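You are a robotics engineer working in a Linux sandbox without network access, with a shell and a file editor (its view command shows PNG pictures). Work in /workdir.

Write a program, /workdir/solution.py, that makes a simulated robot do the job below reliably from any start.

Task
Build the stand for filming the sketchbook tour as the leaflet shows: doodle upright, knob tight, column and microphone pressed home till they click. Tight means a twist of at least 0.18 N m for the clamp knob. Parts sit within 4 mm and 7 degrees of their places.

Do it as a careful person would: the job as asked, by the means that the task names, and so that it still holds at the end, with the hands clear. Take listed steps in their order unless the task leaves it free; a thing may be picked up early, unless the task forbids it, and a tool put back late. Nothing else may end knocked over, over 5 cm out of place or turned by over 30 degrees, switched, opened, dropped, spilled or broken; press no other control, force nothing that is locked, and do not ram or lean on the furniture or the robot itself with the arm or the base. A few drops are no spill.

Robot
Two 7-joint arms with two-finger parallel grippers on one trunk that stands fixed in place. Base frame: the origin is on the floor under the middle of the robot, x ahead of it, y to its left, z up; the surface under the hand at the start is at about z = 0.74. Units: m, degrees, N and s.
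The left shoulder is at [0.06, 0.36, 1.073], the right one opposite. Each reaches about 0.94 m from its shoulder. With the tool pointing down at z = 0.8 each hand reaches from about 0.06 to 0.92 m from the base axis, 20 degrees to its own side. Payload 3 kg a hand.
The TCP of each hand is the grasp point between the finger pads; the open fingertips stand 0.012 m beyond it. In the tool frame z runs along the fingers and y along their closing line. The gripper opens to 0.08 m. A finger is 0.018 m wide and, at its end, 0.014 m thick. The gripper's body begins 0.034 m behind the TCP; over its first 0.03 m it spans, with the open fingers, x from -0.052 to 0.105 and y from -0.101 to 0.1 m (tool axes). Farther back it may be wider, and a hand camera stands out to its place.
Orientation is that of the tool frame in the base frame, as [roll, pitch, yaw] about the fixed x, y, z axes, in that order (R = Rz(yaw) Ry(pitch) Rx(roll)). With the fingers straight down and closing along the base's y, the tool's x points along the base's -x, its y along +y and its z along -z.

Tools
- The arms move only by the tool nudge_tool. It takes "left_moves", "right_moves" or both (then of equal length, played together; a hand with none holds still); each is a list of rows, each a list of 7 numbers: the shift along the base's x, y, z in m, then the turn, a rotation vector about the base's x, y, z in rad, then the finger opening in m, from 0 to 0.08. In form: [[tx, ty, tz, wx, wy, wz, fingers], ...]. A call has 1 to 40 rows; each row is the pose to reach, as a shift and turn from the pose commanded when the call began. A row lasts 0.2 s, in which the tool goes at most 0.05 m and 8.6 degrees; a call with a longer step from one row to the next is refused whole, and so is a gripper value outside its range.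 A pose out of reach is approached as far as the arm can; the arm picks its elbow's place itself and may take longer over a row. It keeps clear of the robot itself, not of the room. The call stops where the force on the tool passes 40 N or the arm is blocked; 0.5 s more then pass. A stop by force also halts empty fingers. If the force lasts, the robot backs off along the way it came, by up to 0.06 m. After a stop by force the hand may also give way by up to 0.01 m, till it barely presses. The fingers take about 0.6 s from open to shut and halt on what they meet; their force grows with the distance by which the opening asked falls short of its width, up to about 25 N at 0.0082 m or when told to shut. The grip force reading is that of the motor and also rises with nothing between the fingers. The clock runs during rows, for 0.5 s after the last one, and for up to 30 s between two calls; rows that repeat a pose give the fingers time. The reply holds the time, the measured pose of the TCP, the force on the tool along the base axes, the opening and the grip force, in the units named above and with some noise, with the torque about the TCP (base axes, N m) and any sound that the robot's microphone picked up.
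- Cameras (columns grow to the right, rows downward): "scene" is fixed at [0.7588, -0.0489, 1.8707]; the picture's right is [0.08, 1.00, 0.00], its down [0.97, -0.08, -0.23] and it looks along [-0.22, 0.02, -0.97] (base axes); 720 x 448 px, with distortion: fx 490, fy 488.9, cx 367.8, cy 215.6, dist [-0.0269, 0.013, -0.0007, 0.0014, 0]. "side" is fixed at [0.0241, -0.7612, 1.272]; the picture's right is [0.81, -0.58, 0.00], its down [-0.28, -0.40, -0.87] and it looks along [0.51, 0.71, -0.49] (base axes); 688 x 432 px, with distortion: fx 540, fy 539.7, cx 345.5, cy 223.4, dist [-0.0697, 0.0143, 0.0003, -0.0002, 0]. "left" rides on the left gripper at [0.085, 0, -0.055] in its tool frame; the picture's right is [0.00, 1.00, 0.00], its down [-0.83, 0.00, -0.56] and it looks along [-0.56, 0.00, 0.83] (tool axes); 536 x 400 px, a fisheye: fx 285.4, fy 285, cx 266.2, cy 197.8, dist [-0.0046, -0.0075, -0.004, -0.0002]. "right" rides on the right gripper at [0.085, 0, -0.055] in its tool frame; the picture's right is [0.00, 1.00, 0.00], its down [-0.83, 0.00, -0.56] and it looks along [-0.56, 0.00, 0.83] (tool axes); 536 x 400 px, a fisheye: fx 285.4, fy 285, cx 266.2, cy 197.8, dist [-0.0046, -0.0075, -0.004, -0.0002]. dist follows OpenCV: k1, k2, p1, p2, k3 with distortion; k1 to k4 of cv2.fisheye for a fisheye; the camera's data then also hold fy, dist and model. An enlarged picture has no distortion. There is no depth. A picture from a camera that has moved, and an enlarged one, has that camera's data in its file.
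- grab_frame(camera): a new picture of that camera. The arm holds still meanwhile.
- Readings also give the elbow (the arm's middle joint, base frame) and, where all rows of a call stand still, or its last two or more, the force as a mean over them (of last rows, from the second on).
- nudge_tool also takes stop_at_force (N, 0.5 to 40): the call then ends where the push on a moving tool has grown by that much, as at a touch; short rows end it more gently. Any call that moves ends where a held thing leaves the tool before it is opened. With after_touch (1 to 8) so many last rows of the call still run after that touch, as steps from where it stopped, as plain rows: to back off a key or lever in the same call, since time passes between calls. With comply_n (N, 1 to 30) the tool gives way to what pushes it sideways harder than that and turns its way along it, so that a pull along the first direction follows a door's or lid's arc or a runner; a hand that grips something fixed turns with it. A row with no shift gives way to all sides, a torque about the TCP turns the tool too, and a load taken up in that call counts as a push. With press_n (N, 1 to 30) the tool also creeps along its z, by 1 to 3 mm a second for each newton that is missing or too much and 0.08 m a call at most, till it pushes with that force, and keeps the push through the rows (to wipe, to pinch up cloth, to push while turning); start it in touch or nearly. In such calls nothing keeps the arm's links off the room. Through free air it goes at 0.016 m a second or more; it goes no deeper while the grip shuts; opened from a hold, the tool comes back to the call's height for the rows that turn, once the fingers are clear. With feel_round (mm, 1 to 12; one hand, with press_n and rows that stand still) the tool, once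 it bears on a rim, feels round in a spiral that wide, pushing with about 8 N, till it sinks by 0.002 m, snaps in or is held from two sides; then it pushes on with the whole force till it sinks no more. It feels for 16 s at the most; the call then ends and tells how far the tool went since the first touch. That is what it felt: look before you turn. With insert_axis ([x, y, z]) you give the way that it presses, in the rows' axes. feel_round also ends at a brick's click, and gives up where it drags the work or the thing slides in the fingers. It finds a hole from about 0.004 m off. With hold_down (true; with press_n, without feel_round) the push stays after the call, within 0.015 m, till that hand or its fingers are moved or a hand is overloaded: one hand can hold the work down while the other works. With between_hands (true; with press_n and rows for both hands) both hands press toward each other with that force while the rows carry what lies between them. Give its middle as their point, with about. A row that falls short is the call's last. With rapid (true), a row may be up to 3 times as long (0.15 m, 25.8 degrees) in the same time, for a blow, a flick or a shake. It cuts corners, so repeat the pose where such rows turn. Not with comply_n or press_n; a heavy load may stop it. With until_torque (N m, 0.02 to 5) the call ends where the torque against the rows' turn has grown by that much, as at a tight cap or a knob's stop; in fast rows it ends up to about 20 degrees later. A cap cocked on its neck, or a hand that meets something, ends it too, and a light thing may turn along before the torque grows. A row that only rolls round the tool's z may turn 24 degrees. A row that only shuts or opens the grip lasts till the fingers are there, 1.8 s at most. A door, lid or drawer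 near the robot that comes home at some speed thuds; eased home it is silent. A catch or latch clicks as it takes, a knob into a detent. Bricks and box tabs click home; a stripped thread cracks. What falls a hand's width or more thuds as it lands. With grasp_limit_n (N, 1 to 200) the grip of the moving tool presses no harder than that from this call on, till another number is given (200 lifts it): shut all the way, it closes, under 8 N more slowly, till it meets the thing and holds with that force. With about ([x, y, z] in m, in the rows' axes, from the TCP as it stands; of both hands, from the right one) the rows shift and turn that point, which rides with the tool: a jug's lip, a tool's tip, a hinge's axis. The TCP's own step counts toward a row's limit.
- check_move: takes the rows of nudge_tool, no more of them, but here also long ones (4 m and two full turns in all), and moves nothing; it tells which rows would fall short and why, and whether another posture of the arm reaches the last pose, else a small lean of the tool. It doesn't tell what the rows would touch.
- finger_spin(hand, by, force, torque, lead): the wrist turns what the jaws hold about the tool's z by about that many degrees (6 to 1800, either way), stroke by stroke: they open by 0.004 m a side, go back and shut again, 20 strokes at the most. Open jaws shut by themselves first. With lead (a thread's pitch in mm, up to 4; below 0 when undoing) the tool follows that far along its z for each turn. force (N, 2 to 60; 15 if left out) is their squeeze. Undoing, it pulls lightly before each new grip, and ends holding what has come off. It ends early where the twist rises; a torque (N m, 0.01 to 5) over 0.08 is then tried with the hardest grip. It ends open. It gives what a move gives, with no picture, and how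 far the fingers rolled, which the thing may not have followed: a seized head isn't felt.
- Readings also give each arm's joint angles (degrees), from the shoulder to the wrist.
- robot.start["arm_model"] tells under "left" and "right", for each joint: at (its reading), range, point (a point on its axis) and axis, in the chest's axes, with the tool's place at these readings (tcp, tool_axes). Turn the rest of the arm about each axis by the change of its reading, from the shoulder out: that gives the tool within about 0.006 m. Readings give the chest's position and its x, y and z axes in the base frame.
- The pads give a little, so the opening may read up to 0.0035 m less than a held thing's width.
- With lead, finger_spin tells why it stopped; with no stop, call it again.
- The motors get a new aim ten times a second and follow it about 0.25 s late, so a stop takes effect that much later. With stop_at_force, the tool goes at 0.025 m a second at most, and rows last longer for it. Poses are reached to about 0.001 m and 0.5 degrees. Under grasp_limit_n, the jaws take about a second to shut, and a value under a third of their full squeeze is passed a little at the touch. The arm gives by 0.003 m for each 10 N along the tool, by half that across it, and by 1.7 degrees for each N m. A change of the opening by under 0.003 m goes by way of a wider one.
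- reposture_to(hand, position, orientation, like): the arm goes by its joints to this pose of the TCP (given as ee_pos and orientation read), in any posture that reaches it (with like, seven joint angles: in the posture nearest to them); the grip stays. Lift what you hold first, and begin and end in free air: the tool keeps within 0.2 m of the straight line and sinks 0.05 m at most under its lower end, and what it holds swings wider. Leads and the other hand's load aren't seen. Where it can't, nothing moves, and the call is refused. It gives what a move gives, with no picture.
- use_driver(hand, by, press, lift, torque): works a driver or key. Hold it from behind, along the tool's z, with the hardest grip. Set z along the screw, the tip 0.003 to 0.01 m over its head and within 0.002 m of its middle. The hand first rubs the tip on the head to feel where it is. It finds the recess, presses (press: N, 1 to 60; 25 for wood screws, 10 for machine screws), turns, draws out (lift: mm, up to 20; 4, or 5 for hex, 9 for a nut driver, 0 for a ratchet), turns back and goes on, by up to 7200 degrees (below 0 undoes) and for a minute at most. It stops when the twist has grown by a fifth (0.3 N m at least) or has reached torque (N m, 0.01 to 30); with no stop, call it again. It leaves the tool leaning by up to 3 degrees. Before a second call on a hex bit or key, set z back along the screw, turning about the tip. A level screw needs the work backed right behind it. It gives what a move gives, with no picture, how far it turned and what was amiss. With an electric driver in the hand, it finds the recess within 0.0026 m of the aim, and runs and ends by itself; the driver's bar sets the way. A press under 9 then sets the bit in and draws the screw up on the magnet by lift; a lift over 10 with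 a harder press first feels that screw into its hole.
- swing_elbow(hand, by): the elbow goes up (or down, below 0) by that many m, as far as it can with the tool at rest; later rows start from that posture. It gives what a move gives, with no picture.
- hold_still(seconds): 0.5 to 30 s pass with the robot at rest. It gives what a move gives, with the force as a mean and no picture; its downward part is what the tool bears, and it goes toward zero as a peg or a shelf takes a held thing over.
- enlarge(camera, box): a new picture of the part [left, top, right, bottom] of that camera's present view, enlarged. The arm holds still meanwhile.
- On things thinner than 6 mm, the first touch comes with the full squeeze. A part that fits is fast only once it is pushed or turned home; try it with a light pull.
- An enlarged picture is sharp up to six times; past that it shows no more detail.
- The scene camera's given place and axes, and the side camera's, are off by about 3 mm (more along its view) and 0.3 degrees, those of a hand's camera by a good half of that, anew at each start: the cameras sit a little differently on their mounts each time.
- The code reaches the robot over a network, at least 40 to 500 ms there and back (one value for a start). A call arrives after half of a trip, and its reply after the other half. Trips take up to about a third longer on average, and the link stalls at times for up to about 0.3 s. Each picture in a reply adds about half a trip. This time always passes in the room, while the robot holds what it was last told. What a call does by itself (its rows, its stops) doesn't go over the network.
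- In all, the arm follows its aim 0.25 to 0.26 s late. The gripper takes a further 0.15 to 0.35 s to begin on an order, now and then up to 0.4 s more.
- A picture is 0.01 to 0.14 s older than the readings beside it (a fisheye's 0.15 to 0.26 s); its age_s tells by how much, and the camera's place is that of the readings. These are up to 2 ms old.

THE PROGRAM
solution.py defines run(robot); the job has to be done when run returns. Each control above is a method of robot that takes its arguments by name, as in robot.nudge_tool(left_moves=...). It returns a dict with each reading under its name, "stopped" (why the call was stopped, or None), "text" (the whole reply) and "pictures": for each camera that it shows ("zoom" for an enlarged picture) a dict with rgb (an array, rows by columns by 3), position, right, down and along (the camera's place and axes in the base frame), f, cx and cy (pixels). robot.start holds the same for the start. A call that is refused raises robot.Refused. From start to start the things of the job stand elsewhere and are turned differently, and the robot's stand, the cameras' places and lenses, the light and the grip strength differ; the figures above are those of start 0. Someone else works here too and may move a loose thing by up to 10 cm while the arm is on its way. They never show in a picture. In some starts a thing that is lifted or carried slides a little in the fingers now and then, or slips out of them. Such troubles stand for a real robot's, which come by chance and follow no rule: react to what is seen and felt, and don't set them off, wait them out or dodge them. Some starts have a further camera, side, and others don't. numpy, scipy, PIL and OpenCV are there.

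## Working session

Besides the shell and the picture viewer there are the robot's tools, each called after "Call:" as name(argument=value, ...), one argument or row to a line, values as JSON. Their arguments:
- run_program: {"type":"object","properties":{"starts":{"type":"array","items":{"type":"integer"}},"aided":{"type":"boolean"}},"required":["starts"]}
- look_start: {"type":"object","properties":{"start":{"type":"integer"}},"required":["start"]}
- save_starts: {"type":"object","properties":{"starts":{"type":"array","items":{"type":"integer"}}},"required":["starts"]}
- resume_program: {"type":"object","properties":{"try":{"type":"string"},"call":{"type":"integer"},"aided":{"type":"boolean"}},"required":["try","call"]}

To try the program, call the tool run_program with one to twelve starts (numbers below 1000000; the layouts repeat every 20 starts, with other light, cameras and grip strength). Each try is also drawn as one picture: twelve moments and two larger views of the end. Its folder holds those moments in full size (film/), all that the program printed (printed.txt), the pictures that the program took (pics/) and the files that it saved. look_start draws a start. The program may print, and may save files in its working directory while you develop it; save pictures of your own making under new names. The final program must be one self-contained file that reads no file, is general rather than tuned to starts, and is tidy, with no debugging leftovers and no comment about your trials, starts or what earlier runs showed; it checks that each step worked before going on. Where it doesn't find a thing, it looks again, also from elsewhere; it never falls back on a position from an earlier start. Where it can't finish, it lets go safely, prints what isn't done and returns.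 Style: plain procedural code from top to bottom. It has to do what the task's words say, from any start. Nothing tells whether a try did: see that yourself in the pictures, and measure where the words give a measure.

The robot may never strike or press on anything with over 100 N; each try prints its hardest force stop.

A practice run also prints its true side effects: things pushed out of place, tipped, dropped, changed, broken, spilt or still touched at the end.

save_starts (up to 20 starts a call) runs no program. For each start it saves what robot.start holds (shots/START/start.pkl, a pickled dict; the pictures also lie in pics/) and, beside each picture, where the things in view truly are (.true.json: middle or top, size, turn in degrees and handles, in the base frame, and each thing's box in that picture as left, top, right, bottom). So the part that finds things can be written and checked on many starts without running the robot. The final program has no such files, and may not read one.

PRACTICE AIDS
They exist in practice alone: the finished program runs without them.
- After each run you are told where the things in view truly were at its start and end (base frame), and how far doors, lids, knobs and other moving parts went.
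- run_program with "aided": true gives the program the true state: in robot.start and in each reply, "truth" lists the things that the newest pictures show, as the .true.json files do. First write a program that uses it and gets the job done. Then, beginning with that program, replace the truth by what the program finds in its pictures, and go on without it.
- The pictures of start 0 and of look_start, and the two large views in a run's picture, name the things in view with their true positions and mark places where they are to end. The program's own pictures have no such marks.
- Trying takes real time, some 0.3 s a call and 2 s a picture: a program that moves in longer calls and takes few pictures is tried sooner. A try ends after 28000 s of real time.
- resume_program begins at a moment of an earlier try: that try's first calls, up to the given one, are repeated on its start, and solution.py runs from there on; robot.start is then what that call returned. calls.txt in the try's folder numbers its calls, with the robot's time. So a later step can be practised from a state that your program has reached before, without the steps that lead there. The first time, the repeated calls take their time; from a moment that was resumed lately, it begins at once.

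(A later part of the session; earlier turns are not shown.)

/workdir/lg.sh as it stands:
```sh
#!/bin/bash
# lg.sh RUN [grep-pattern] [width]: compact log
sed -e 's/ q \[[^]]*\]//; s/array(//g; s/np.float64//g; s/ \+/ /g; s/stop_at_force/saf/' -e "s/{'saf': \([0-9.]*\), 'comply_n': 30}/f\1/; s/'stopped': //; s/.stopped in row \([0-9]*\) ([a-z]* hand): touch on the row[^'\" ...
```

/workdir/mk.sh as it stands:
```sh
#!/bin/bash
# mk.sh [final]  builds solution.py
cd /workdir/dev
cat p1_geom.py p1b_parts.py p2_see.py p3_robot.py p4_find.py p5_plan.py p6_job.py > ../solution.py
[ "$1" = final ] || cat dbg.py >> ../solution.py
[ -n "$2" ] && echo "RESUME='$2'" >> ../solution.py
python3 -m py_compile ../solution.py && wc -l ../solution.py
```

```bash
cd /workdir; cat dev/p4_find.py; cat dev/dbg.py
```

```text
# ---------------------------------------------------------------- finding things

CAMERA = pose((0.085, 0, -0.055)) @ pose(turn=(0, -34.16, 0)) @ pose(turn=(0, 0, 90))
BASE_BLUE = np.array([94.0, 125.0, 136.0])
TABLE_AREA = (0.24, -0.72), (0.98, 0.56)
PARTS = ['battery', 'rest', 'book', 'column', 'long spacer', 'ring light', 'short spacer', 'arm', 'knob',
         'microphone', 'camera']
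FELT_TOP = 28.3 * MM    # the TCP over the table when the fingertips touch the base
SURE = 0.35
FINE = (3, 2, 1.5, 1, 0.7, 0.5, 0.5)
RAISED = {'book': 8 * MM, 'column': 4 * MM}
DULL = ('rest', 'ring light', 'arm', 'column', 'long spacer')


def middle_of(name, T):
    return carry(T, MODELS[name]['middle'])


def lowest(name, T):
    return carry(T, MODELS[name]['faces'])[..., 2].min()


def laid_flat(name, T):
    """T turned about the part's middle until its most upright axis is quite upright."""
    axis = T[:3, np.argmax(abs(T[2, :3]))]
    return nudged(T, np.concatenate([np.zeros(3), np.cross(axis * np.sign(axis[2]), UP)]), middle_of(name, T))


def outline_points(name, T, margin=0.0):
    points = carry(T, MODELS[name]['shell'][::20])
    return points + margin * unit(points - points.mean(0))


def level_at(job, points):
    """Height of the surface under some points."""
    level = np.full(np.shape(points)[:-1], job.table)
    for name, top in [('left board', 6), ('right board', 6), ('base', 14.3)]:
        if name in job.where:
            inside = (abs(carry(inverse(job.where[name]), points)[..., :2]) < MODELS[name]['half'][:2]).all(-1)
            level = np.where(inside, job.table + top * MM, level)
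    return level


def blockers(job):
    found = [(MODELS[name], T) for name, T in job.where.items() if 'board' not in name]
    if job.held:
        found.append((MODELS[job.held.name], tool(job, job.held.hand) @ job.held.grip))
    return found


def hand_view(job, hand, points):
    """An enlarged picture of some points from a hand's camera."""
    lens = job.robot.start['pictures'][hand]
    height, width = lens['rgb'].shape[:2]
    local = carry(inverse(tool(job, hand) @ CAMERA), points)
    angle = np.minimum(np.arctan2(np.linalg.norm(local[:, :2], axis=1), local[:, 2]), 0.8)
    pixels = [lens['cx'], lens['cy']] + lens['f'] * angle[:, None] * unit(local[:, :2])
    half = np.clip(np.ptp(pixels, axis=0).max() / 2 + 14, 50, 170)
    middle = np.clip((pixels.min(0) + pixels.max(0)) / 2, half, [width - 1 - half, height - 1 - half])
    picture = call(job, 'enlarge', camera=hand, box=[int(n) for n in (*(middle - half), *(middle + half))])
    view = make_view(picture['pictures']['zoom'], hand, job.gain[hand])
    view['T'] = view['T'] @ job.mount[hand]
    view['blockers'] = blockers(job) + [(gripper_model(job.readings[hand + '_opening']), tool(job, hand))]
    return view


def scene_view(job):
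    """The whole picture of the scene camera, put together from enlarged parts, with both hands out of the way."""
    for hand in HANDS:
        park(job, hand)
    height, width = job.robot.start['pictures']['scene']['rgb'].shape[:2]
    tiles = []
    for row in range(3):
        for column in range(3):
            left, top = column * (width - 12) // 3, row * (height - 8) // 3
            box = [left, top, left + (width - 12) // 3 + 12, top + (height - 8) // 3 + 8]
            tiles.append(call(job, 'enlarge', camera='scene', box=box)['pictures']['zoom'])
    picture = stitch(tiles)
    view = make_view(picture, 'scene', table_gain(make_view(picture, 'scene'), job.table))
    view['T'] = view['T'] @ job.mount['scene']
    view['blockers'] = [(MODELS[name], job.where[name]) for name in job.fitted[1:]]
    return view


def aim(point, reach, yaw, pitch):
    """The tool pose whose camera looks at a point from so far; at pitch -34 it looks straight down."""
    T = pose(turn=(0, 0, yaw)) @ pose(turn=(0, -pitch, 0)) @ DOWN
    return shifted(T, point - carry(T @ CAMERA, (0, 0, reach)))


def in_sight_of(T, points, things):
    """Whether nothing stands between the camera at a tool pose and some points."""
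    middle = points.mean(0)
    way = (T @ CAMERA)[:3, 3] - middle
    out = (things - middle) @ unit(way)
    near = things[(out > np.linalg.norm(points - middle, axis=1).max()) & (out < np.linalg.norm(way))] - middle
    return np.linalg.norm(np.cross(near, unit(way)), axis=1).min(initial=1) > 10 * MM


def view_from(job, hand, poses, points):
    """A view of some points from the first of the tool poses that is clear and in reach, or None."""
    things = obstacles(job)
    for T in poses:
        if hand_gap(job, T, WIDE, things) > 20 * MM and in_sight_of(T, points, things) and arm_fits(job, hand, T, things):
            job.opening[hand] = WIDE
            travel(job, hand, T)
            return hand_view(job, hand, points)
    return None


def views_round(job, hand, points, reach, sides):
    """Views of some points from several sides (yaw, pitch), as far as the arm gets there."""
    side, middle = HANDS[hand], (points.min(0) + points.max(0)) / 2
    for yaw, pitch in sides:
        poses = [aim(middle, reach + further, side * yaw * share, pitch + more)
                 for more in (0, 10, -12, 20, -25) for share in (1, 0.6) for further in (0, 0.04, 0.1)]
        view = view_from(job, hand, poses, points)
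        if view:
            yield view


def touch_base(job, hand):
    """The base's pose at the height that the fingertips find on its top."""
    base = job.where['base']
    touching = tool_pose(carry(base, FELT_TOP * UP), -45 * HANDS[hand])
    job.opening[hand] = 0.02
    travel(job, hand, backed(touching, 0.025))
    touched = feel(job, hand, backed(touching, -0.01), 3, 2 * MM)
    error = tool(job, hand)[2, 3] - touching[2, 3]
    feel(job, hand, backed(touching, 0.025), 12)
    if not touched or abs(error) > 8 * MM:
        raise Setback('the %s hand does not feel the base where it is seen' % hand)
    return shifted(base, error * UP)


def calibrate(job, hand):
    """Learns from views of the base, and from a touch on it, how a hand's camera sits on its mount and how it tints."""
    model, base = MODELS['base'], job.where['base']
    views = list(views_round(job, hand, outline_points('base', base), 0.24, [(30, -30), (65, -12), (0, 5), (-60, -10)]))
    if len(views) > 2:
        skin, colours, _ = visible_skin(views[0], model, base)
        gain = BASE_BLUE / np.median(sample(views[0]['rgb'], project(views[0], skin[colours == 'blue'])), axis=0)
        views = [dict(view, rgb=view['rgb'] * np.float32(gain), slopes={}) for view in views]
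        T, mount = fit_with_camera(views, model, base, (20, 20, 10, 0.01, 0.01, 5))
        scores = [agreement([dict(view, T=view['T'] @ mount)], model, T) for view in views]
        if min(scores) > SURE and np.mean(scores) > 0.55:
            job.where['base'] = T
            T, mount = fit_with_camera(views, model, touch_base(job, hand), (20, 20, 0.01, 0.01, 0.01, 5))
            job.where['base'], job.table = T, T[2, 3]
            job.mount[hand], job.gain[hand] = job.mount[hand] @ mount, job.gain[hand] * gain
            return
    raise Setback('the %s camera does not make out the base' % hand)


def blanked(job, view, name):
    """The view with the known things painted out that might be taken for a part."""
    rgb = view['rgb'].copy()
    for other, T in job.where.items():
        if other != name and 'board' not in other and (name in DULL or other == 'leaflet' and name in PARTS):
            faces = MODELS[other]['faces']
            faces = carry(T, faces[faces[..., 2].max(1) > 15 * MM] if other == 'base' else faces)
            for quad in project(view, faces[carry(inverse(view['T']), faces)[..., 2].max(1) > 0.02]):
                cv2.fillConvexPoly(rgb, np.int32(quad), (0, 0, 255))
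    return dict(view, rgb=rgb, slopes={}, blockers=[])


def find_clutter(job, view):
    """Points round any large coloured heap, such as a cloth, that belongs to no known thing."""
    rgb, shown, grid = floor_plan(view, (0.2, -0.95), (1.1, 0.7), job.table + 0.03, 5 * MM)
    heap = np.uint8(shown & (likeness(tones(rgb) * [1, 1, 0] + [0, 0, 4.5], 'yellow') > 0.2))
    heap = cv2.morphologyEx(cv2.morphologyEx(heap, cv2.MORPH_CLOSE, np.ones((3, 3))), cv2.MORPH_OPEN, np.ones((9, 9)))
    depth = cv2.distanceTransform(heap, cv2.DIST_L2, 3) * 5 * MM
    job.clutter = grid[depth > 0] + np.minimum(2.5 * depth[depth > 0], 0.085)[:, None] * UP


def find_table(job, view):
    """The edges (outward normal, offset) of the table top: round the large patches of its colour, the boards and the base."""
    rgb, shown, grid = floor_plan(view, (0.2, -0.9), (0.95, 0.7), job.table, 5 * MM)
    bare = np.uint8(shown & (abs(tones(rgb) - tones(TABLE_COLOUR)) < (0.025, 0.04, 0.45)).all(-1))
    _, patches, sizes, _ = cv2.connectedComponentsWithStats(cv2.morphologyEx(bare, cv2.MORPH_OPEN, np.ones((7, 7))))
    large = 1 + np.flatnonzero(sizes[1:, 4] > max(400, 0.2 * sizes[1:, 4].max(initial=0)))
    feet = [carry(T, MODELS[name]['shell']) for name, T in job.where.items() if name == 'base' or 'board' in name]
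    return ConvexHull(np.concatenate(feet + [grid[np.isin(patches, large)]])[:, :2]).equations


def spot(job, view, name, area=TABLE_AREA, least=0.2, fallen=False):
    """Looks for a thing in the scene camera's view and notes where it seems to be. Tells how well it was seen."""
    raised = 0 if fallen else RAISED.get(name, 0)
    level = job.table + (3 * MM + raised if name in PARTS else 0)
    for score, T in sightings(blanked(job, view, name), name, ways_to_lie(name, fallen), *area, level, 7)[:1]:
        if score > least:
            ray = middle_of(name, T) - view['T'][:3, 3]
            sunk = (level_at(job, middle_of(name, T)) + raised if name in PARTS else job.table) - lowest(name, T)
            job.where[name] = shifted(T if name in PARTS else levelled(T), ray * sunk / ray[2])
            return score
    return 0


def survey(job):
    """Finds the base, calibrates the cameras on it, and finds everything else in the scene camera's picture."""
    view = scene_view(job)
    if not spot(job, view, 'base', least=0.1):
        raise Setback('the base is not to be seen')
    seen = job.where['base']
    x, y = seen[:2, 3]
    areas = {'leaflet': ((x + 0.17, y - 0.3), (x + 0.45, y + 0.3)),
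             'left board': ((x - 0.2, y + 0.2), (x + 0.2, y + 0.45)),
             'right board': ((x - 0.2, y - 0.45), (x + 0.2, y - 0.2))}
    find_clutter(job, view)
    spot(job, view, 'leaflet', areas['leaflet'], 0)
    for hand in HANDS:
        calibrate(job, hand)
    seen = fit([cropped(view, 'base', seen)], MODELS['base'], seen, (20, 20, 1, 0.02, 0.02, 1), (3, 3, 2, 2, 1.5, 1.5))
    correction = inverse(view['T']) @ job.where['base'] @ inverse(seen) @ view['T']
    job.mount['scene'], view['T'] = job.mount['scene'] @ correction, view['T'] @ correction
    for name, area in areas.items():
        spot(job, view, name, area, 0)
    unsure = [name for name in [name for name in PARTS if name not in DULL] + list(DULL) if spot(job, view, name) < 0.46]
    for name in unsure:
        find_again(job, name)
    job.table_top = find_table(job, view)


def move_stand(job, T):
    """Notes that the base, with all that is on it, stands in another pose."""
    change = T @ inverse(job.where['base'])
    for name in job.fitted:
        job.where[name] = change @ job.where[name]


def measure_stand(job, hand):
    """Measures where the base stands, from two sides."""
    base = job.where['base']
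    views = list(views_round(job, hand, outline_points('base', base), 0.24, [(45, -15), (-45, -15)]))
    if views:
        score, T = best_fit(views, 'base', [base], (8, 8, 0.1, 0.02, 0.02, 4))
        if score > SURE + 0.1:
            return move_stand(job, T)
    raise Setback('the base is not where it was')


def take_stock(job):
    """Looks from above for things that are no longer where they were."""
    view = scene_view(job)
    find_clutter(job, view)
    base = job.where['base']
    score = agreement([cropped(view, 'base', base)], MODELS['base'], base, 1.5 * MM)
    if score < 0.4 and spot(job, view, 'base', (base[:2, 3] - 0.13, base[:2, 3] + 0.13), score + 0.1):
        found, job.where['base'] = job.where['base'], base
        move_stand(job, found)
        measure_stand(job, nearer_hand(found[:3, 3]))
    for name in PARTS:
        if name not in job.fitted:
            score = 0
            if name in job.where:
                T = job.where[name]
                score = best_fit([cropped(view, name, T)], name, [T], (2, 2, 1, 1, 1, 2), (2, 1.5))[0]
            if score < SURE:
                spot(job, view, name, least=max(0.2, score + 0.15), fallen=True)


def best_fit(views, name, starts, spread, reaches=(8, 6, 5, 4, 3, 2, 1.5, 1, 0.7, 0.5), axes=np.eye(3)):
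    """Score and pose of the best fit from several starts."""
    if name == 'knob':
        starts = [start @ pose(turn=(0, 0, yaw)) for start in starts for yaw in (0, 13, -13)]
    fits = [fit(views, MODELS[name], start, spread, reaches, axes) for start in starts]
    return max(((agreement(views, MODELS[name], T), T) for T in fits), key=lambda entry: entry[0])


def jostled(name, T, steps, axes=np.eye(3)):
    """T after each of some shifts and turns (three mm, three degrees) along and about the axes."""
    about = middle_of(name, T)
    return [nudged(T, np.concatenate([axes @ step[:3] * MM, axes @ np.radians(step[3:])]), about) for step in steps]


def doodle_upright(views, T):
    """The book's pose, or that half a turn on: the one with the blue sky toward +x and the sand toward -x."""
    sky = np.array([(x, y, 6.5) for x in np.linspace(12, 19, 6) for y in np.linspace(-26, 26, 20)]) * MM
    blueness = 0
    for view in views:
        tone = [tones(sample(view['rgb'], project(view, carry(T, sky * [side, 1, 1])))) for side in (1, -1)]
        blueness += np.median(tone[0][:, 1] - tone[0][:, 0]) - np.median(tone[1][:, 1] - tone[1][:, 0])
    return T if blueness > 0 else T @ pose(turn=(0, 0, 180))


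def accept(job, views, name, T):
    """Notes a part's pose if it is possible, enough of it is in sight and every view bears it out. Tells whether it is so."""
    model = MODELS[name]
    in_sight = max(unblocked(view, model, T, model['skin'][::5]).mean() for view in views)
    if in_sight < 0.12 or lowest(name, T) < job.table - 7 * MM or min(agreement([view], model, T) for view in views) < SURE:
        return False
    job.where[name] = doodle_upright(views, T) if name == 'book' else T
    return True


def recognise(job, views, name):
    """Fits a part that lies about where it is thought to be, flat if the views allow. Tells whether it is there.

    One view alone says little about tilt."""
    T, single = job.where[name], len(views) == 1
    level, loose = (10, 10, 3, 0.5, 0.5, 20), (10, 10, 5, 8, 8, 20)
    heights = [(0, 0, dz, 0, 0, 0) for dz in (0, -4, 5, 11)]
    tilts = [(0, 0, 6, a, b, 0) for a, b in [(14, 0), (-14, 0), (0, 14), (0, -14)]]
    score, best = best_fit(views, name, jostled(name, laid_flat(name, T), heights), level)
    trials = [(0.78, jostled(name, T, heights), level if single else loose),
              (SURE + 0.05 if single else 0.55, [start for T in (T, best) for start in jostled(name, T, tilts, T[:3, :3])], loose)]
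    for enough, starts, spread in trials:
        if score < enough:
            tilted_score, tilted = best_fit(views, name, starts, spread)
            if tilted_score > score + 0.04 and lowest(name, tilted) > job.table - 4 * MM:
                score, best = tilted_score, tilted
    return accept(job, views, name, best)


def nearer_hand(place):
    return 'left' if place[1] > 0 else 'right'


def look_round(job, name, place):
    """Searches for a part round a place with a hand's camera. Tells whether it was found."""
    place = np.array([*place[:2], level_at(job, place)])
    first = None
    for hand in sorted(HANDS, key=lambda hand: -HANDS[hand] * place[1]):
        for view in views_round(job, hand, place + 0.13 * AROUND * [1, 1, 0], 0.2, [(0, -25), (-60, 0), (60, 0)]):
            if first is None:
                first = view
                found = sightings(blanked(job, view, name), name, ways_to_lie(name, True),
                                  place[:2] - 0.11, place[:2] + 0.11, place[2], 8)
                starts = [start for score, T in found if score > 0.2
                          for start in jostled(name, T, [(0, 0, dz, 0, 0, 0) for dz in (0, 9)])]
                if not starts:
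                    return False
            elif accept(job, [first, view], name, best_fit([first, view], name, starts, (10, 10, 8, 12, 12, 20))[1]):
                return True
        if first is not None and view is not first:
            break
    return False


def look_closer(job, name):
    """Measures a part from two sides. Tells whether it is about where it is thought to be."""
    hand, points = nearer_hand(middle_of(name, job.where[name])), outline_points(name, job.where[name], 20 * MM)
    views = list(islice(views_round(job, hand, points, 0.17, [(-50, 0), (50, 0), (0, -25), (-100, 0)]), 2))
    return len(views) > 1 and recognise(job, views, name)


def find_again(job, name):
    """Searches for a part where it seems to be, where it was lost, and then all over the table. Tells whether it was found."""
    places = [job.last_seen[name]] if name in job.last_seen else []
    if name in job.where:
        places.insert(0, middle_of(name, job.where[name]))
        if look_closer(job, name):
            return True
    grid = [np.array([x, y, job.table]) for x in (0.38, 0.56, 0.74) for y in np.arange(-0.62, 0.5, 0.18)]
    first = places[-1] if places else job.where['base'][:3, 3]
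    for place in places + sorted(grid, key=lambda place: np.linalg.norm(place[:2] - first[:2])):
        if look_round(job, name, place):
            return True
    job.lost.append(name)
    job.where.pop(name, None)
    return False


def refresh_neighbours(job, view, name):
    """Refits the things round a part, so that the fingers can be kept off them."""
    middle = middle_of(name, job.where[name])
    for other, T in job.where.items():
        near = np.linalg.norm(outline_points(other, T) - middle, axis=1).min() < MODELS[name]['radius'] + 0.05
        if near and other != name and other not in job.fitted:
            spread = (4, 4, 0.1, 0.05, 0.05, 2) if other not in PARTS else (4, 4, 3, 2, 2, 8)
            score, found = best_fit([view], other, [T], spread)
            if score > SURE and alike(other, found, T, 20 * MM, 15):
                job.where[other] = found


def measure_grip(job, spread):
    """A view of the held part, and the score and pose of a fit that stays close to how it is thought to sit."""
    held = job.held
    now = tool(job, held.hand)
    view = hand_view(job, held.hand, outline_points(held.name, now @ held.grip, 6 * MM))
    return view, *best_fit([view], held.name, [now @ held.grip], spread, FINE, now[:3, :3])


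def check_grip(job):
    """Measures how the held part sits in the fingers. Tells whether it was made out.

    One view says little about depth, so a slide has to fit clearly better to be believed."""
    held = job.held
    now = tool(job, held.hand)
    view, score, found = measure_grip(job, (0.3, 0.5, 0.3, 0.3, 1, 0.3))
    fall = np.degrees(np.arctan2(-now[2, 0], -now[2, 2]))
    axes = (now @ pose(turn=(0, fall, 0)))[:3, :3]
    for gain, slides, spread in [(0.05, [(0, 0), (0, 5)], (0.3, 0.5, 4, 0.4, 5, 0.4)),
                                 (0.12, [(0, 0), (6, 0), (-6, 0), (0, 10)], (3, 0.5, 3, 3, 5, 3))]:
        if score < 0.78 - gain:
            starts = [now @ pose((0, 0, 0), (0, fall, 0)) @ pose((x * MM, 0, z * MM), (0, turn - fall, 0)) @ held.grip
                      for x, z in slides for turn in (0, 12, -12)]
            slid_score, slid = best_fit([view], held.name, starts, spread, axes=axes)
            if slid_score > score + gain:
                score, found = slid_score, slid
    if score > SURE:
        held.grip = inverse(now) @ found
    return score > SURE


# ---- development hooks (not part of the final program)
import pickle, time, traceback, os
np.set_printoptions(suppress=True, precision=2, linewidth=200)
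cv2.setNumThreads(1)
_LOG = {}
def log(*a):
    if 'f' not in _LOG: _LOG['f'] = open('log.txt', 'a')
    print(*a, file=_LOG['f'], flush=True)
_call, _best_fit, _plan_move, _run, _hand_view = call, best_fit, plan_move, run, hand_view
_NAMES = {'base':'filming stand base','battery':'battery pack','rest':'book rest','book':'open doodle book','column':'square column','long spacer':'long spacer','ring light':'ring light','short spacer':'short spacer','arm':'camera arm','knob':'clamp knob','microphone':'microphone','camera':'small camera'}
def call(job, control, **a):
    _LOG['job'] = job
    r = _call(job, control, **a)
    _LOG['n'] = _LOG.get('n', 0) + 1
    if 'truth' in r: _LOG.setdefault('truth', {}).update({t['name']: t for t in r['truth']})
    if control not in ('enlarge', 'check_move'):
        h = a.get('hand') or ('left' if 'left_moves' in a else 'right')
        extra = {k: v for k, v in a.items() if 'moves' not in k and k not in ('hand',)}
        odd = {k: v for k, v in r.items() if not k.startswith(('left_', 'right_', 'chest', 'left j', 'right j')) and k not in ('text', 'time', 'pictures', 'truth') and v}
        log('  #%d t%.1f' % (_LOG['n'], r.get('time', 0)), control[:5], h[0], len(a.get(h + '_moves', [])), extra or '', (unfold(h, tool(job, h)) * [1e3, 1e3, 1e3, 1, 1, 1]).round(1), 'F', r[h + '_wrist_force'], 'o', r[h + '_opening'], 'q', np.round(r[h + '_joint angles']).astype(int), str(odd).replace('the force on the tool changed by as much as was asked; the commanded pose now lies', 'touch') if odd else '')
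    elif control == 'check_move' and 'fall short' in r['text']: log('  check:', r['text'][:200])
    return r
def _overlay(view, items, r=10):
    im = np.ascontiguousarray((255 * np.clip(view['rgb'] / 255, 0, 1) ** 0.8).astype(np.uint8))
    for model, T in items:
        idx, out = visible_edges(view, model, T)
        for p, o in zip(project(view, carry(T, model['points'][idx])), out): cv2.circle(im, (int(p[0] * 16), int(p[1] * 16)), r, (255, 0, 255) if o else (0, 255, 255), -1, cv2.LINE_AA, 4)
    return im[..., ::-1]
def hand_view(job, hand, points):
    v = _hand_view(job, hand, points); v['n'] = _LOG['n']; v['tool'] = tool(job, hand); v['opening'] = job.readings[hand + '_opening']
    names = {id(m): k for k, m in MODELS.items()}
    os.makedirs('v', exist_ok=True)
    pickle.dump(dict(v, rgb=cv2.imencode('.jpg', np.clip(v['rgb'] / job.gain[hand], 0, 255).round().astype(np.uint8), [1, 97])[1], gain=job.gain[hand], slopes={}, blockers=[(names[id(m)], T) for m, T in v['blockers'] if id(m) in names]), open('v/%03d.pkl' % v['n'], 'wb'))
    return v
def best_fit(views, name, starts, spread, *a, **k):
    t = time.process_time(); score, T = _best_fit(views, name, starts, spread, *a, **k)
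    who = traceback.extract_stack()[-2].name; m = MODELS[name]['middle']; tr = _LOG.get('truth', {}).get(_NAMES.get(name))
    ax = k.get('axes', a[1] if len(a) > 1 else np.eye(3))
    log('fit', who, name, 'v', [v.get('n') for v in views], 'x%d' % len(starts), 'score %.2f' % score, 'moved', ax.T @ (carry(T, m) - carry(starts[0], m)) / MM, ax.T @ np.degrees(turn_between(starts[0], T)), 'err', ((carry(T, m) - tr['centre']) / MM).round(1) if tr else '', '%.1fs' % (time.process_time() - t))
    if who != 'refresh_neighbours' and 'n' in views[-1]:
        cv2.imwrite('v/%03d_%s_%s.jpg' % (views[-1]['n'], who, name.replace(' ', '')), _overlay(views[-1], [(MODELS[name], T)]))
        pickle.dump(dict(name=name, views=[v['n'] for v in views], starts=starts, T=T, score=score, who=who, spread=spread, axes=ax), open('v/%03d_%s_%s.fit' % (views[-1]['n'], who, name.replace(' ', '')), 'wb'))
    return score, T
def plan_move(job, name, *a, **k):
    t = time.process_time(); p = _plan_move(job, name, *a, **k)
    log('plan', name, p and (p.hand, 'stand' if p.onto_stand else 'ASIDE', 'cost %.1f' % p.cost, 'tcp', (inverse(p.grip)[:3, 3] / MM).round(1), 'pick', unfold(p.hand, p.pick)[3:].round(), 'place', unfold(p.hand, p.goal @ inverse(p.grip))[3:].round(), 'fall', p.fall / MM), '%.1fs' % (time.process_time() - t))
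    return p
def _save(job, tag):
    pickle.dump(({k: v for k, v in vars(job).items() if k not in ('robot', 'readings')}, {k: dict(p, rgb=np.zeros(p['rgb'].shape[:2] + (0,))) for k, p in job.robot.start['pictures'].items()}, _LOG['n'], {k: v for k, v in job.readings.items() if k not in ('pictures', 'truth', 'arm_model')}), open('state_%03d_%s.pkl' % (_LOG['n'], tag.replace(' ', '')), 'wb'))
_fit_part, _put_in_place, _begin, _height_over, _scene_view, _sightings = fit_part, put_in_place, begin, height_over, scene_view, sightings
def fit_part(job, name):
    if job.held and RESUME: put_in_place(job); return
    _save(job, name); log('=====', name, 'at call', _LOG['n'], 'cpu %.0f' % time.process_time())
    return _fit_part(job, name)
def put_in_place(job):
    _save(job, 'held' + job.held.name)
    return _put_in_place(job)
_note_fitted = note_fitted
def note_fitted(job, name):
    r = _note_fitted(job, name)
    tr = _LOG.get('truth')
    if tr:
        t = lambda n: tr[_NAMES[n]]
        B = pose(np.array(t('base')['centre']) - MODELS['base']['middle'] * UP, (0, 0, t('base').get('yaw', t('base').get('turn', 0)) + 90)); W = {'base': B}
        for n in job.fitted[1:]: W[n] = W[SEATS[n][0]] @ pose(np.array(SEATS[n][1]) * MM)
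        if len(job.fitted) == 2: log('truth', t('base'))
        log('TRUE', 'base', t('base')['centre'], t('base').get('yaw'), '; '.join('%s %s %s' % (n[:4], ((t(n)['centre'] - middle_of(n, W[n])) / MM).round(1), t(n).get('yaw')) for n in job.fitted[1:] if len(job.fitted) == 12 or n in job.fitted[-1:] + ['column']))
    return r
def height_over(job, goal):
    h = _height_over(job, goal); D = inverse(goal) @ tool(job, job.held.hand) @ job.held.grip
    if _LOG.get('h') != _LOG['n']: log('   over', (D[:3, 3] / MM).round(1), np.degrees(turn_between(np.eye(4), D)).round(1))
    _LOG['h'] = _LOG['n']
    return h
def scene_view(job):
    v = _scene_view(job); os.makedirs('v', exist_ok=True)
    cv2.imwrite('v/%03d_scene.jpg' % _LOG['n'], np.clip(v['rgb'], 0, 255).astype(np.uint8)[..., ::-1], [1, 92])
    pickle.dump(dict(v, rgb=None, blockers=[]), open('v/%03d_scene.pkl' % _LOG['n'], 'wb'))
    return v
def sightings(view, name, *a, **k):
    t = time.process_time(); r = _sightings(view, name, *a, **k)
    log('sight', name, view.get('n', 'scene'), [('%.2f' % s, middle_of(name, T).round(3).tolist(), round(float(T[2, 2]), 1)) for s, T in r[:2]], '%.1fs' % (time.process_time() - t))
    return r
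class Cap(BaseException): pass
def _init(self, *a):
    Exception.__init__(self, *a); log('SETBACK', *a)
    _LOG.setdefault('sb', []).append(a[0])
    if 'job' in _LOG: _save(_LOG['job'], 'setback')
    if _LOG['sb'][-9:].count(a[0]) >= (6 if 'slipped' in a[0] else 4) or _LOG.get('n', 0) > 1300: raise Cap()
Setback.__init__ = _init
RESUME = None
def begin(job):
    if RESUME:
        state, pictures, _LOG['n'] = pickle.load(open(RESUME, 'rb'))[:3]; _LOG['job'] = job
        vars(job).update(state); job.robot.start['pictures'] = pictures
        for arm in job.arms.values():
            if 'limits' in arm: arm['easy'] = arm.pop('limits'); arm['range'] = np.radians([[-164,164],[-99,99],[-164,164],[6,174],[-164,164],[-33,179],[-209,119]]).T
        return
    _begin(job)
    log('survey', {k: (T[:3, 3] / MM).round(1).tolist() for k, T in job.mount.items()}, job.gain, 'cpu %.0f' % time.process_time())
_read_arm = read_arm
def read_arm(start, hand):
    return None if RESUME else _read_arm(start, hand)
def run(robot):
    _LOG.clear()
    try: _run(robot)
    except Cap: print('CAPPED'); log('CAPPED')
    except Exception:
        log(traceback.format_exc()); print(traceback.format_exc()[-600:])
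    log('cpu %.0f' % time.process_time())
```

```bash
cd /workdir; ls runs/019_start48/*.pkl | tail -12; ./mk.sh dev /workdir/runs/019_start48/state_387_setback.pkl; grep -n "RESUME =" solution.py
```

```text
runs/019_start48/state_197_heldlongspacer.pkl
runs/019_start48/state_210_ringlight.pkl
runs/019_start48/state_228_heldringlight.pkl
runs/019_start48/state_246_shortspacer.pkl
runs/019_start48/state_260_heldshortspacer.pkl
runs/019_start48/state_274_arm.pkl
runs/019_start48/state_288_heldarm.pkl
runs/019_start48/state_300_knob.pkl
runs/019_start48/state_387_setback.pkl
runs/019_start48/state_421_setback.pkl
runs/019_start48/state_455_setback.pkl
runs/019_start48/state_489_setback.pkl
2365 ../solution.py
2345:RESUME = None
```

```bash
cd /workdir; cat mk.sh; tail -3 solution.py
```

```text
#!/bin/bash
# mk.sh [final]  builds solution.py
cd /workdir/dev
cat p1_geom.py p1b_parts.py p2_see.py p3_robot.py p4_find.py p5_plan.py p6_job.py > ../solution.py
[ "$1" = final ] || cat dbg.py >> ../solution.py
[ -n "$2" ] && echo "RESUME='$2'" >> ../solution.py
python3 -m py_compile ../solution.py && wc -l ../solution.py
        log(traceback.format_exc()); print(traceback.format_exc()[-600:])
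    log('cpu %.0f' % time.process_time())
RESUME='/workdir/runs/019_start48/state_387_setback.pkl'
```

Call:
resume_program(
  try="019_start48",
  call=387,
  aided=true,
)

```text
start 48: the program ran to its end; ended at 1105 s after 124 calls; force stops 0; side effects: none; picture: runs/020_start48/film.png
truly, at the start (base frame, m): long spacer middle [0.339, -0.386, 0.77], turned -171.0 degrees; ring light middle [0.429, 0.361, 0.757], turned -64.0 degrees; short spacer middle [0.454, -0.39, 0.758], turned 131.0 degrees; camera arm middle [0.551, -0.205, 0.757], turned -17.0 degrees; small camera middle [0.341, -0.043, 0.758], turned 158.0 degrees; battery pack middle [0.352, 0.042, 0.75], turned 164.0 degrees; book rest middle [0.383, -0.174, 0.756], turned 69.0 degrees; open doodle book middle [0.36, -0.295, 0.758], turned -90.0 degrees; square column middle [0.55, 0.308, 0.763], turned -110.0 degrees; clamp knob middle [0.741, -0.22, 0.749], turned -30.0 degrees; microphone middle [0.583, -0.341, 0.767], turned -95.0 degrees; filming stand leaflet middle [0.732, 0.04, 0.873], turned -89.0 degrees; filming stand base middle [0.51, 0.05, 0.762], turned -90.0 degrees; yellow t-shirt middle [0.661, -0.528, 0.777], its own corners (two of the hem, then the upper outer ends) [[0.58, -0.484, 0.742], [0.748, -0.459, 0.752], [0.726, -0.514, 0.741], [0.626, -0.529, 0.741]], the middle of its top edge [0.748, -0.589, 0.746], 19% lying open; stand parts board middle [0.46, -0.225, 0.747], turned -90.0 degrees; stand parts board middle [0.44, 0.301, 0.749], turned -90.0 degrees
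truly, at the end (base frame, m): long spacer middle [0.584, 0.05, 0.818], turned 2.0 degrees; ring light middle [0.516, 0.047, 0.859], turned -87.0 degrees; short spacer middle [0.584, 0.05, 0.888], turned -177.0 degrees; camera arm middle [0.529, 0.047, 0.916], turned -88.0 degrees; small camera middle [0.485, 0.045, 0.917], turned -88.0 degrees; battery pack middle [0.572, -0.013, 0.766], turned -87.0 degrees; book rest middle [0.484, 0.045, 0.766], turned 92.0 degrees; open doodle book middle [0.484, 0.045, 0.776], turned -88.0 degrees; square column middle [0.584, 0.05, 0.847], turned 3.0 degrees; clamp knob middle [0.584, 0.05, 0.936], turned -177.0 degrees; microphone middle [0.537, 0.047, 0.936], turned -62.0 degrees
The stand is built.
```

```bash
cd /workdir; ./lg.sh 020_start48 'SETBACK|repos|=====|plan|cpu' 200 | head -40; ./mk.sh
```

```text
===== knob at call 387 cpu 1
plan knob ('right', 'stand', 'cost 0.5', 'tcp', [0. , 0. , 14.7]), 'pick', [59., 0., -0.]), 'place', [60., 0., 0.]), 'fall', (0.0))
 #407 t760.6 repos r 0 {'position': [0.45, -0.25, 1.12], 'orientation': [-180.0, 0.0, -135.0], 'like': [15.738466619698817, -27.05737117481669, -0.009218858295963198, 138.66432870201004, -0.0016644414
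plan knob ('right', 'stand', 'cost 0.5', 'tcp', [0. , 0. , 14.7]), 'pick', [60., 0., 0.]), 'place', [60., 0., 0.]), 'fall', (0.0))
plan knob ('right', 'stand', 'cost 0.5', 'tcp', [0. , 0. , 14.7]), 'pick', [60., -0., 0.]), 'place', [60., 0., 0.]), 'fall', (0.0))
===== microphone at call 433 cpu 17
plan microphone ('right', 'stand', 'cost 0.4', 'tcp', [0. , 0. , 32.2]), 'pick', [62., -0., 0.]), 'place', [75., 0., 0.]), 'fall', (0.0))
plan microphone ('right', 'stand', 'cost 0.4', 'tcp', [0. , 0. , 32.2]), 'pick', [66., 0., 0.]), 'place', [75., 0., 0.]), 'fall', (0.0))
plan microphone ('right', 'stand', 'cost 0.4', 'tcp', [0. , 0. , 32.2]), 'pick', [54., 0., 0.]), 'place', [75., 0., 0.]), 'fall', (0.0))
plan microphone ('right', 'stand', 'cost 0.4', 'tcp', [0. , 0. , 32.2]), 'pick', [41., -0., 0.]), 'place', [75., 0., 0.]), 'fall', (0.0))
plan microphone ('right', 'stand', 'cost 0.4', 'tcp', [0. , 0. , 32.2]), 'pick', [41., -0., 0.]), 'place', [75., 0., 0.]), 'fall', (0.0))
plan microphone ('right', 'stand', 'cost 0.4', 'tcp', [0. , 0. , 32.2]), 'pick', [42., 0., 0.]), 'place', [75., 0., 0.]), 'fall', (0.0))
plan microphone ('right', 'stand', 'cost 0.4', 'tcp', [0. , 0. , 32.2]), 'pick', [45., 0., 0.]), 'place', [75., 0., 0.]), 'fall', (0.0))
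===== camera at call 469 cpu 20
plan camera ('left', 'stand', 'cost 0.4', 'tcp', [0., 0., 30.]), 'pick', [-111., -0., 0.]), 'place', [0., 0., 0.]), 'fall', (0.0))
plan camera ('left', 'stand', 'cost 0.4', 'tcp', [0., 0., 30.]), 'pick', [-112., -0., -0.]), 'place', [0., 0., 0.]), 'fall', (0.0))
plan camera ('left', 'stand', 'cost 0.4', 'tcp', [0., 0., 30.]), 'pick', [-112., 0., -0.]), 'place', [0., 0., 0.]), 'fall', (0.0))
cpu 23
2364 ../solution.py
```

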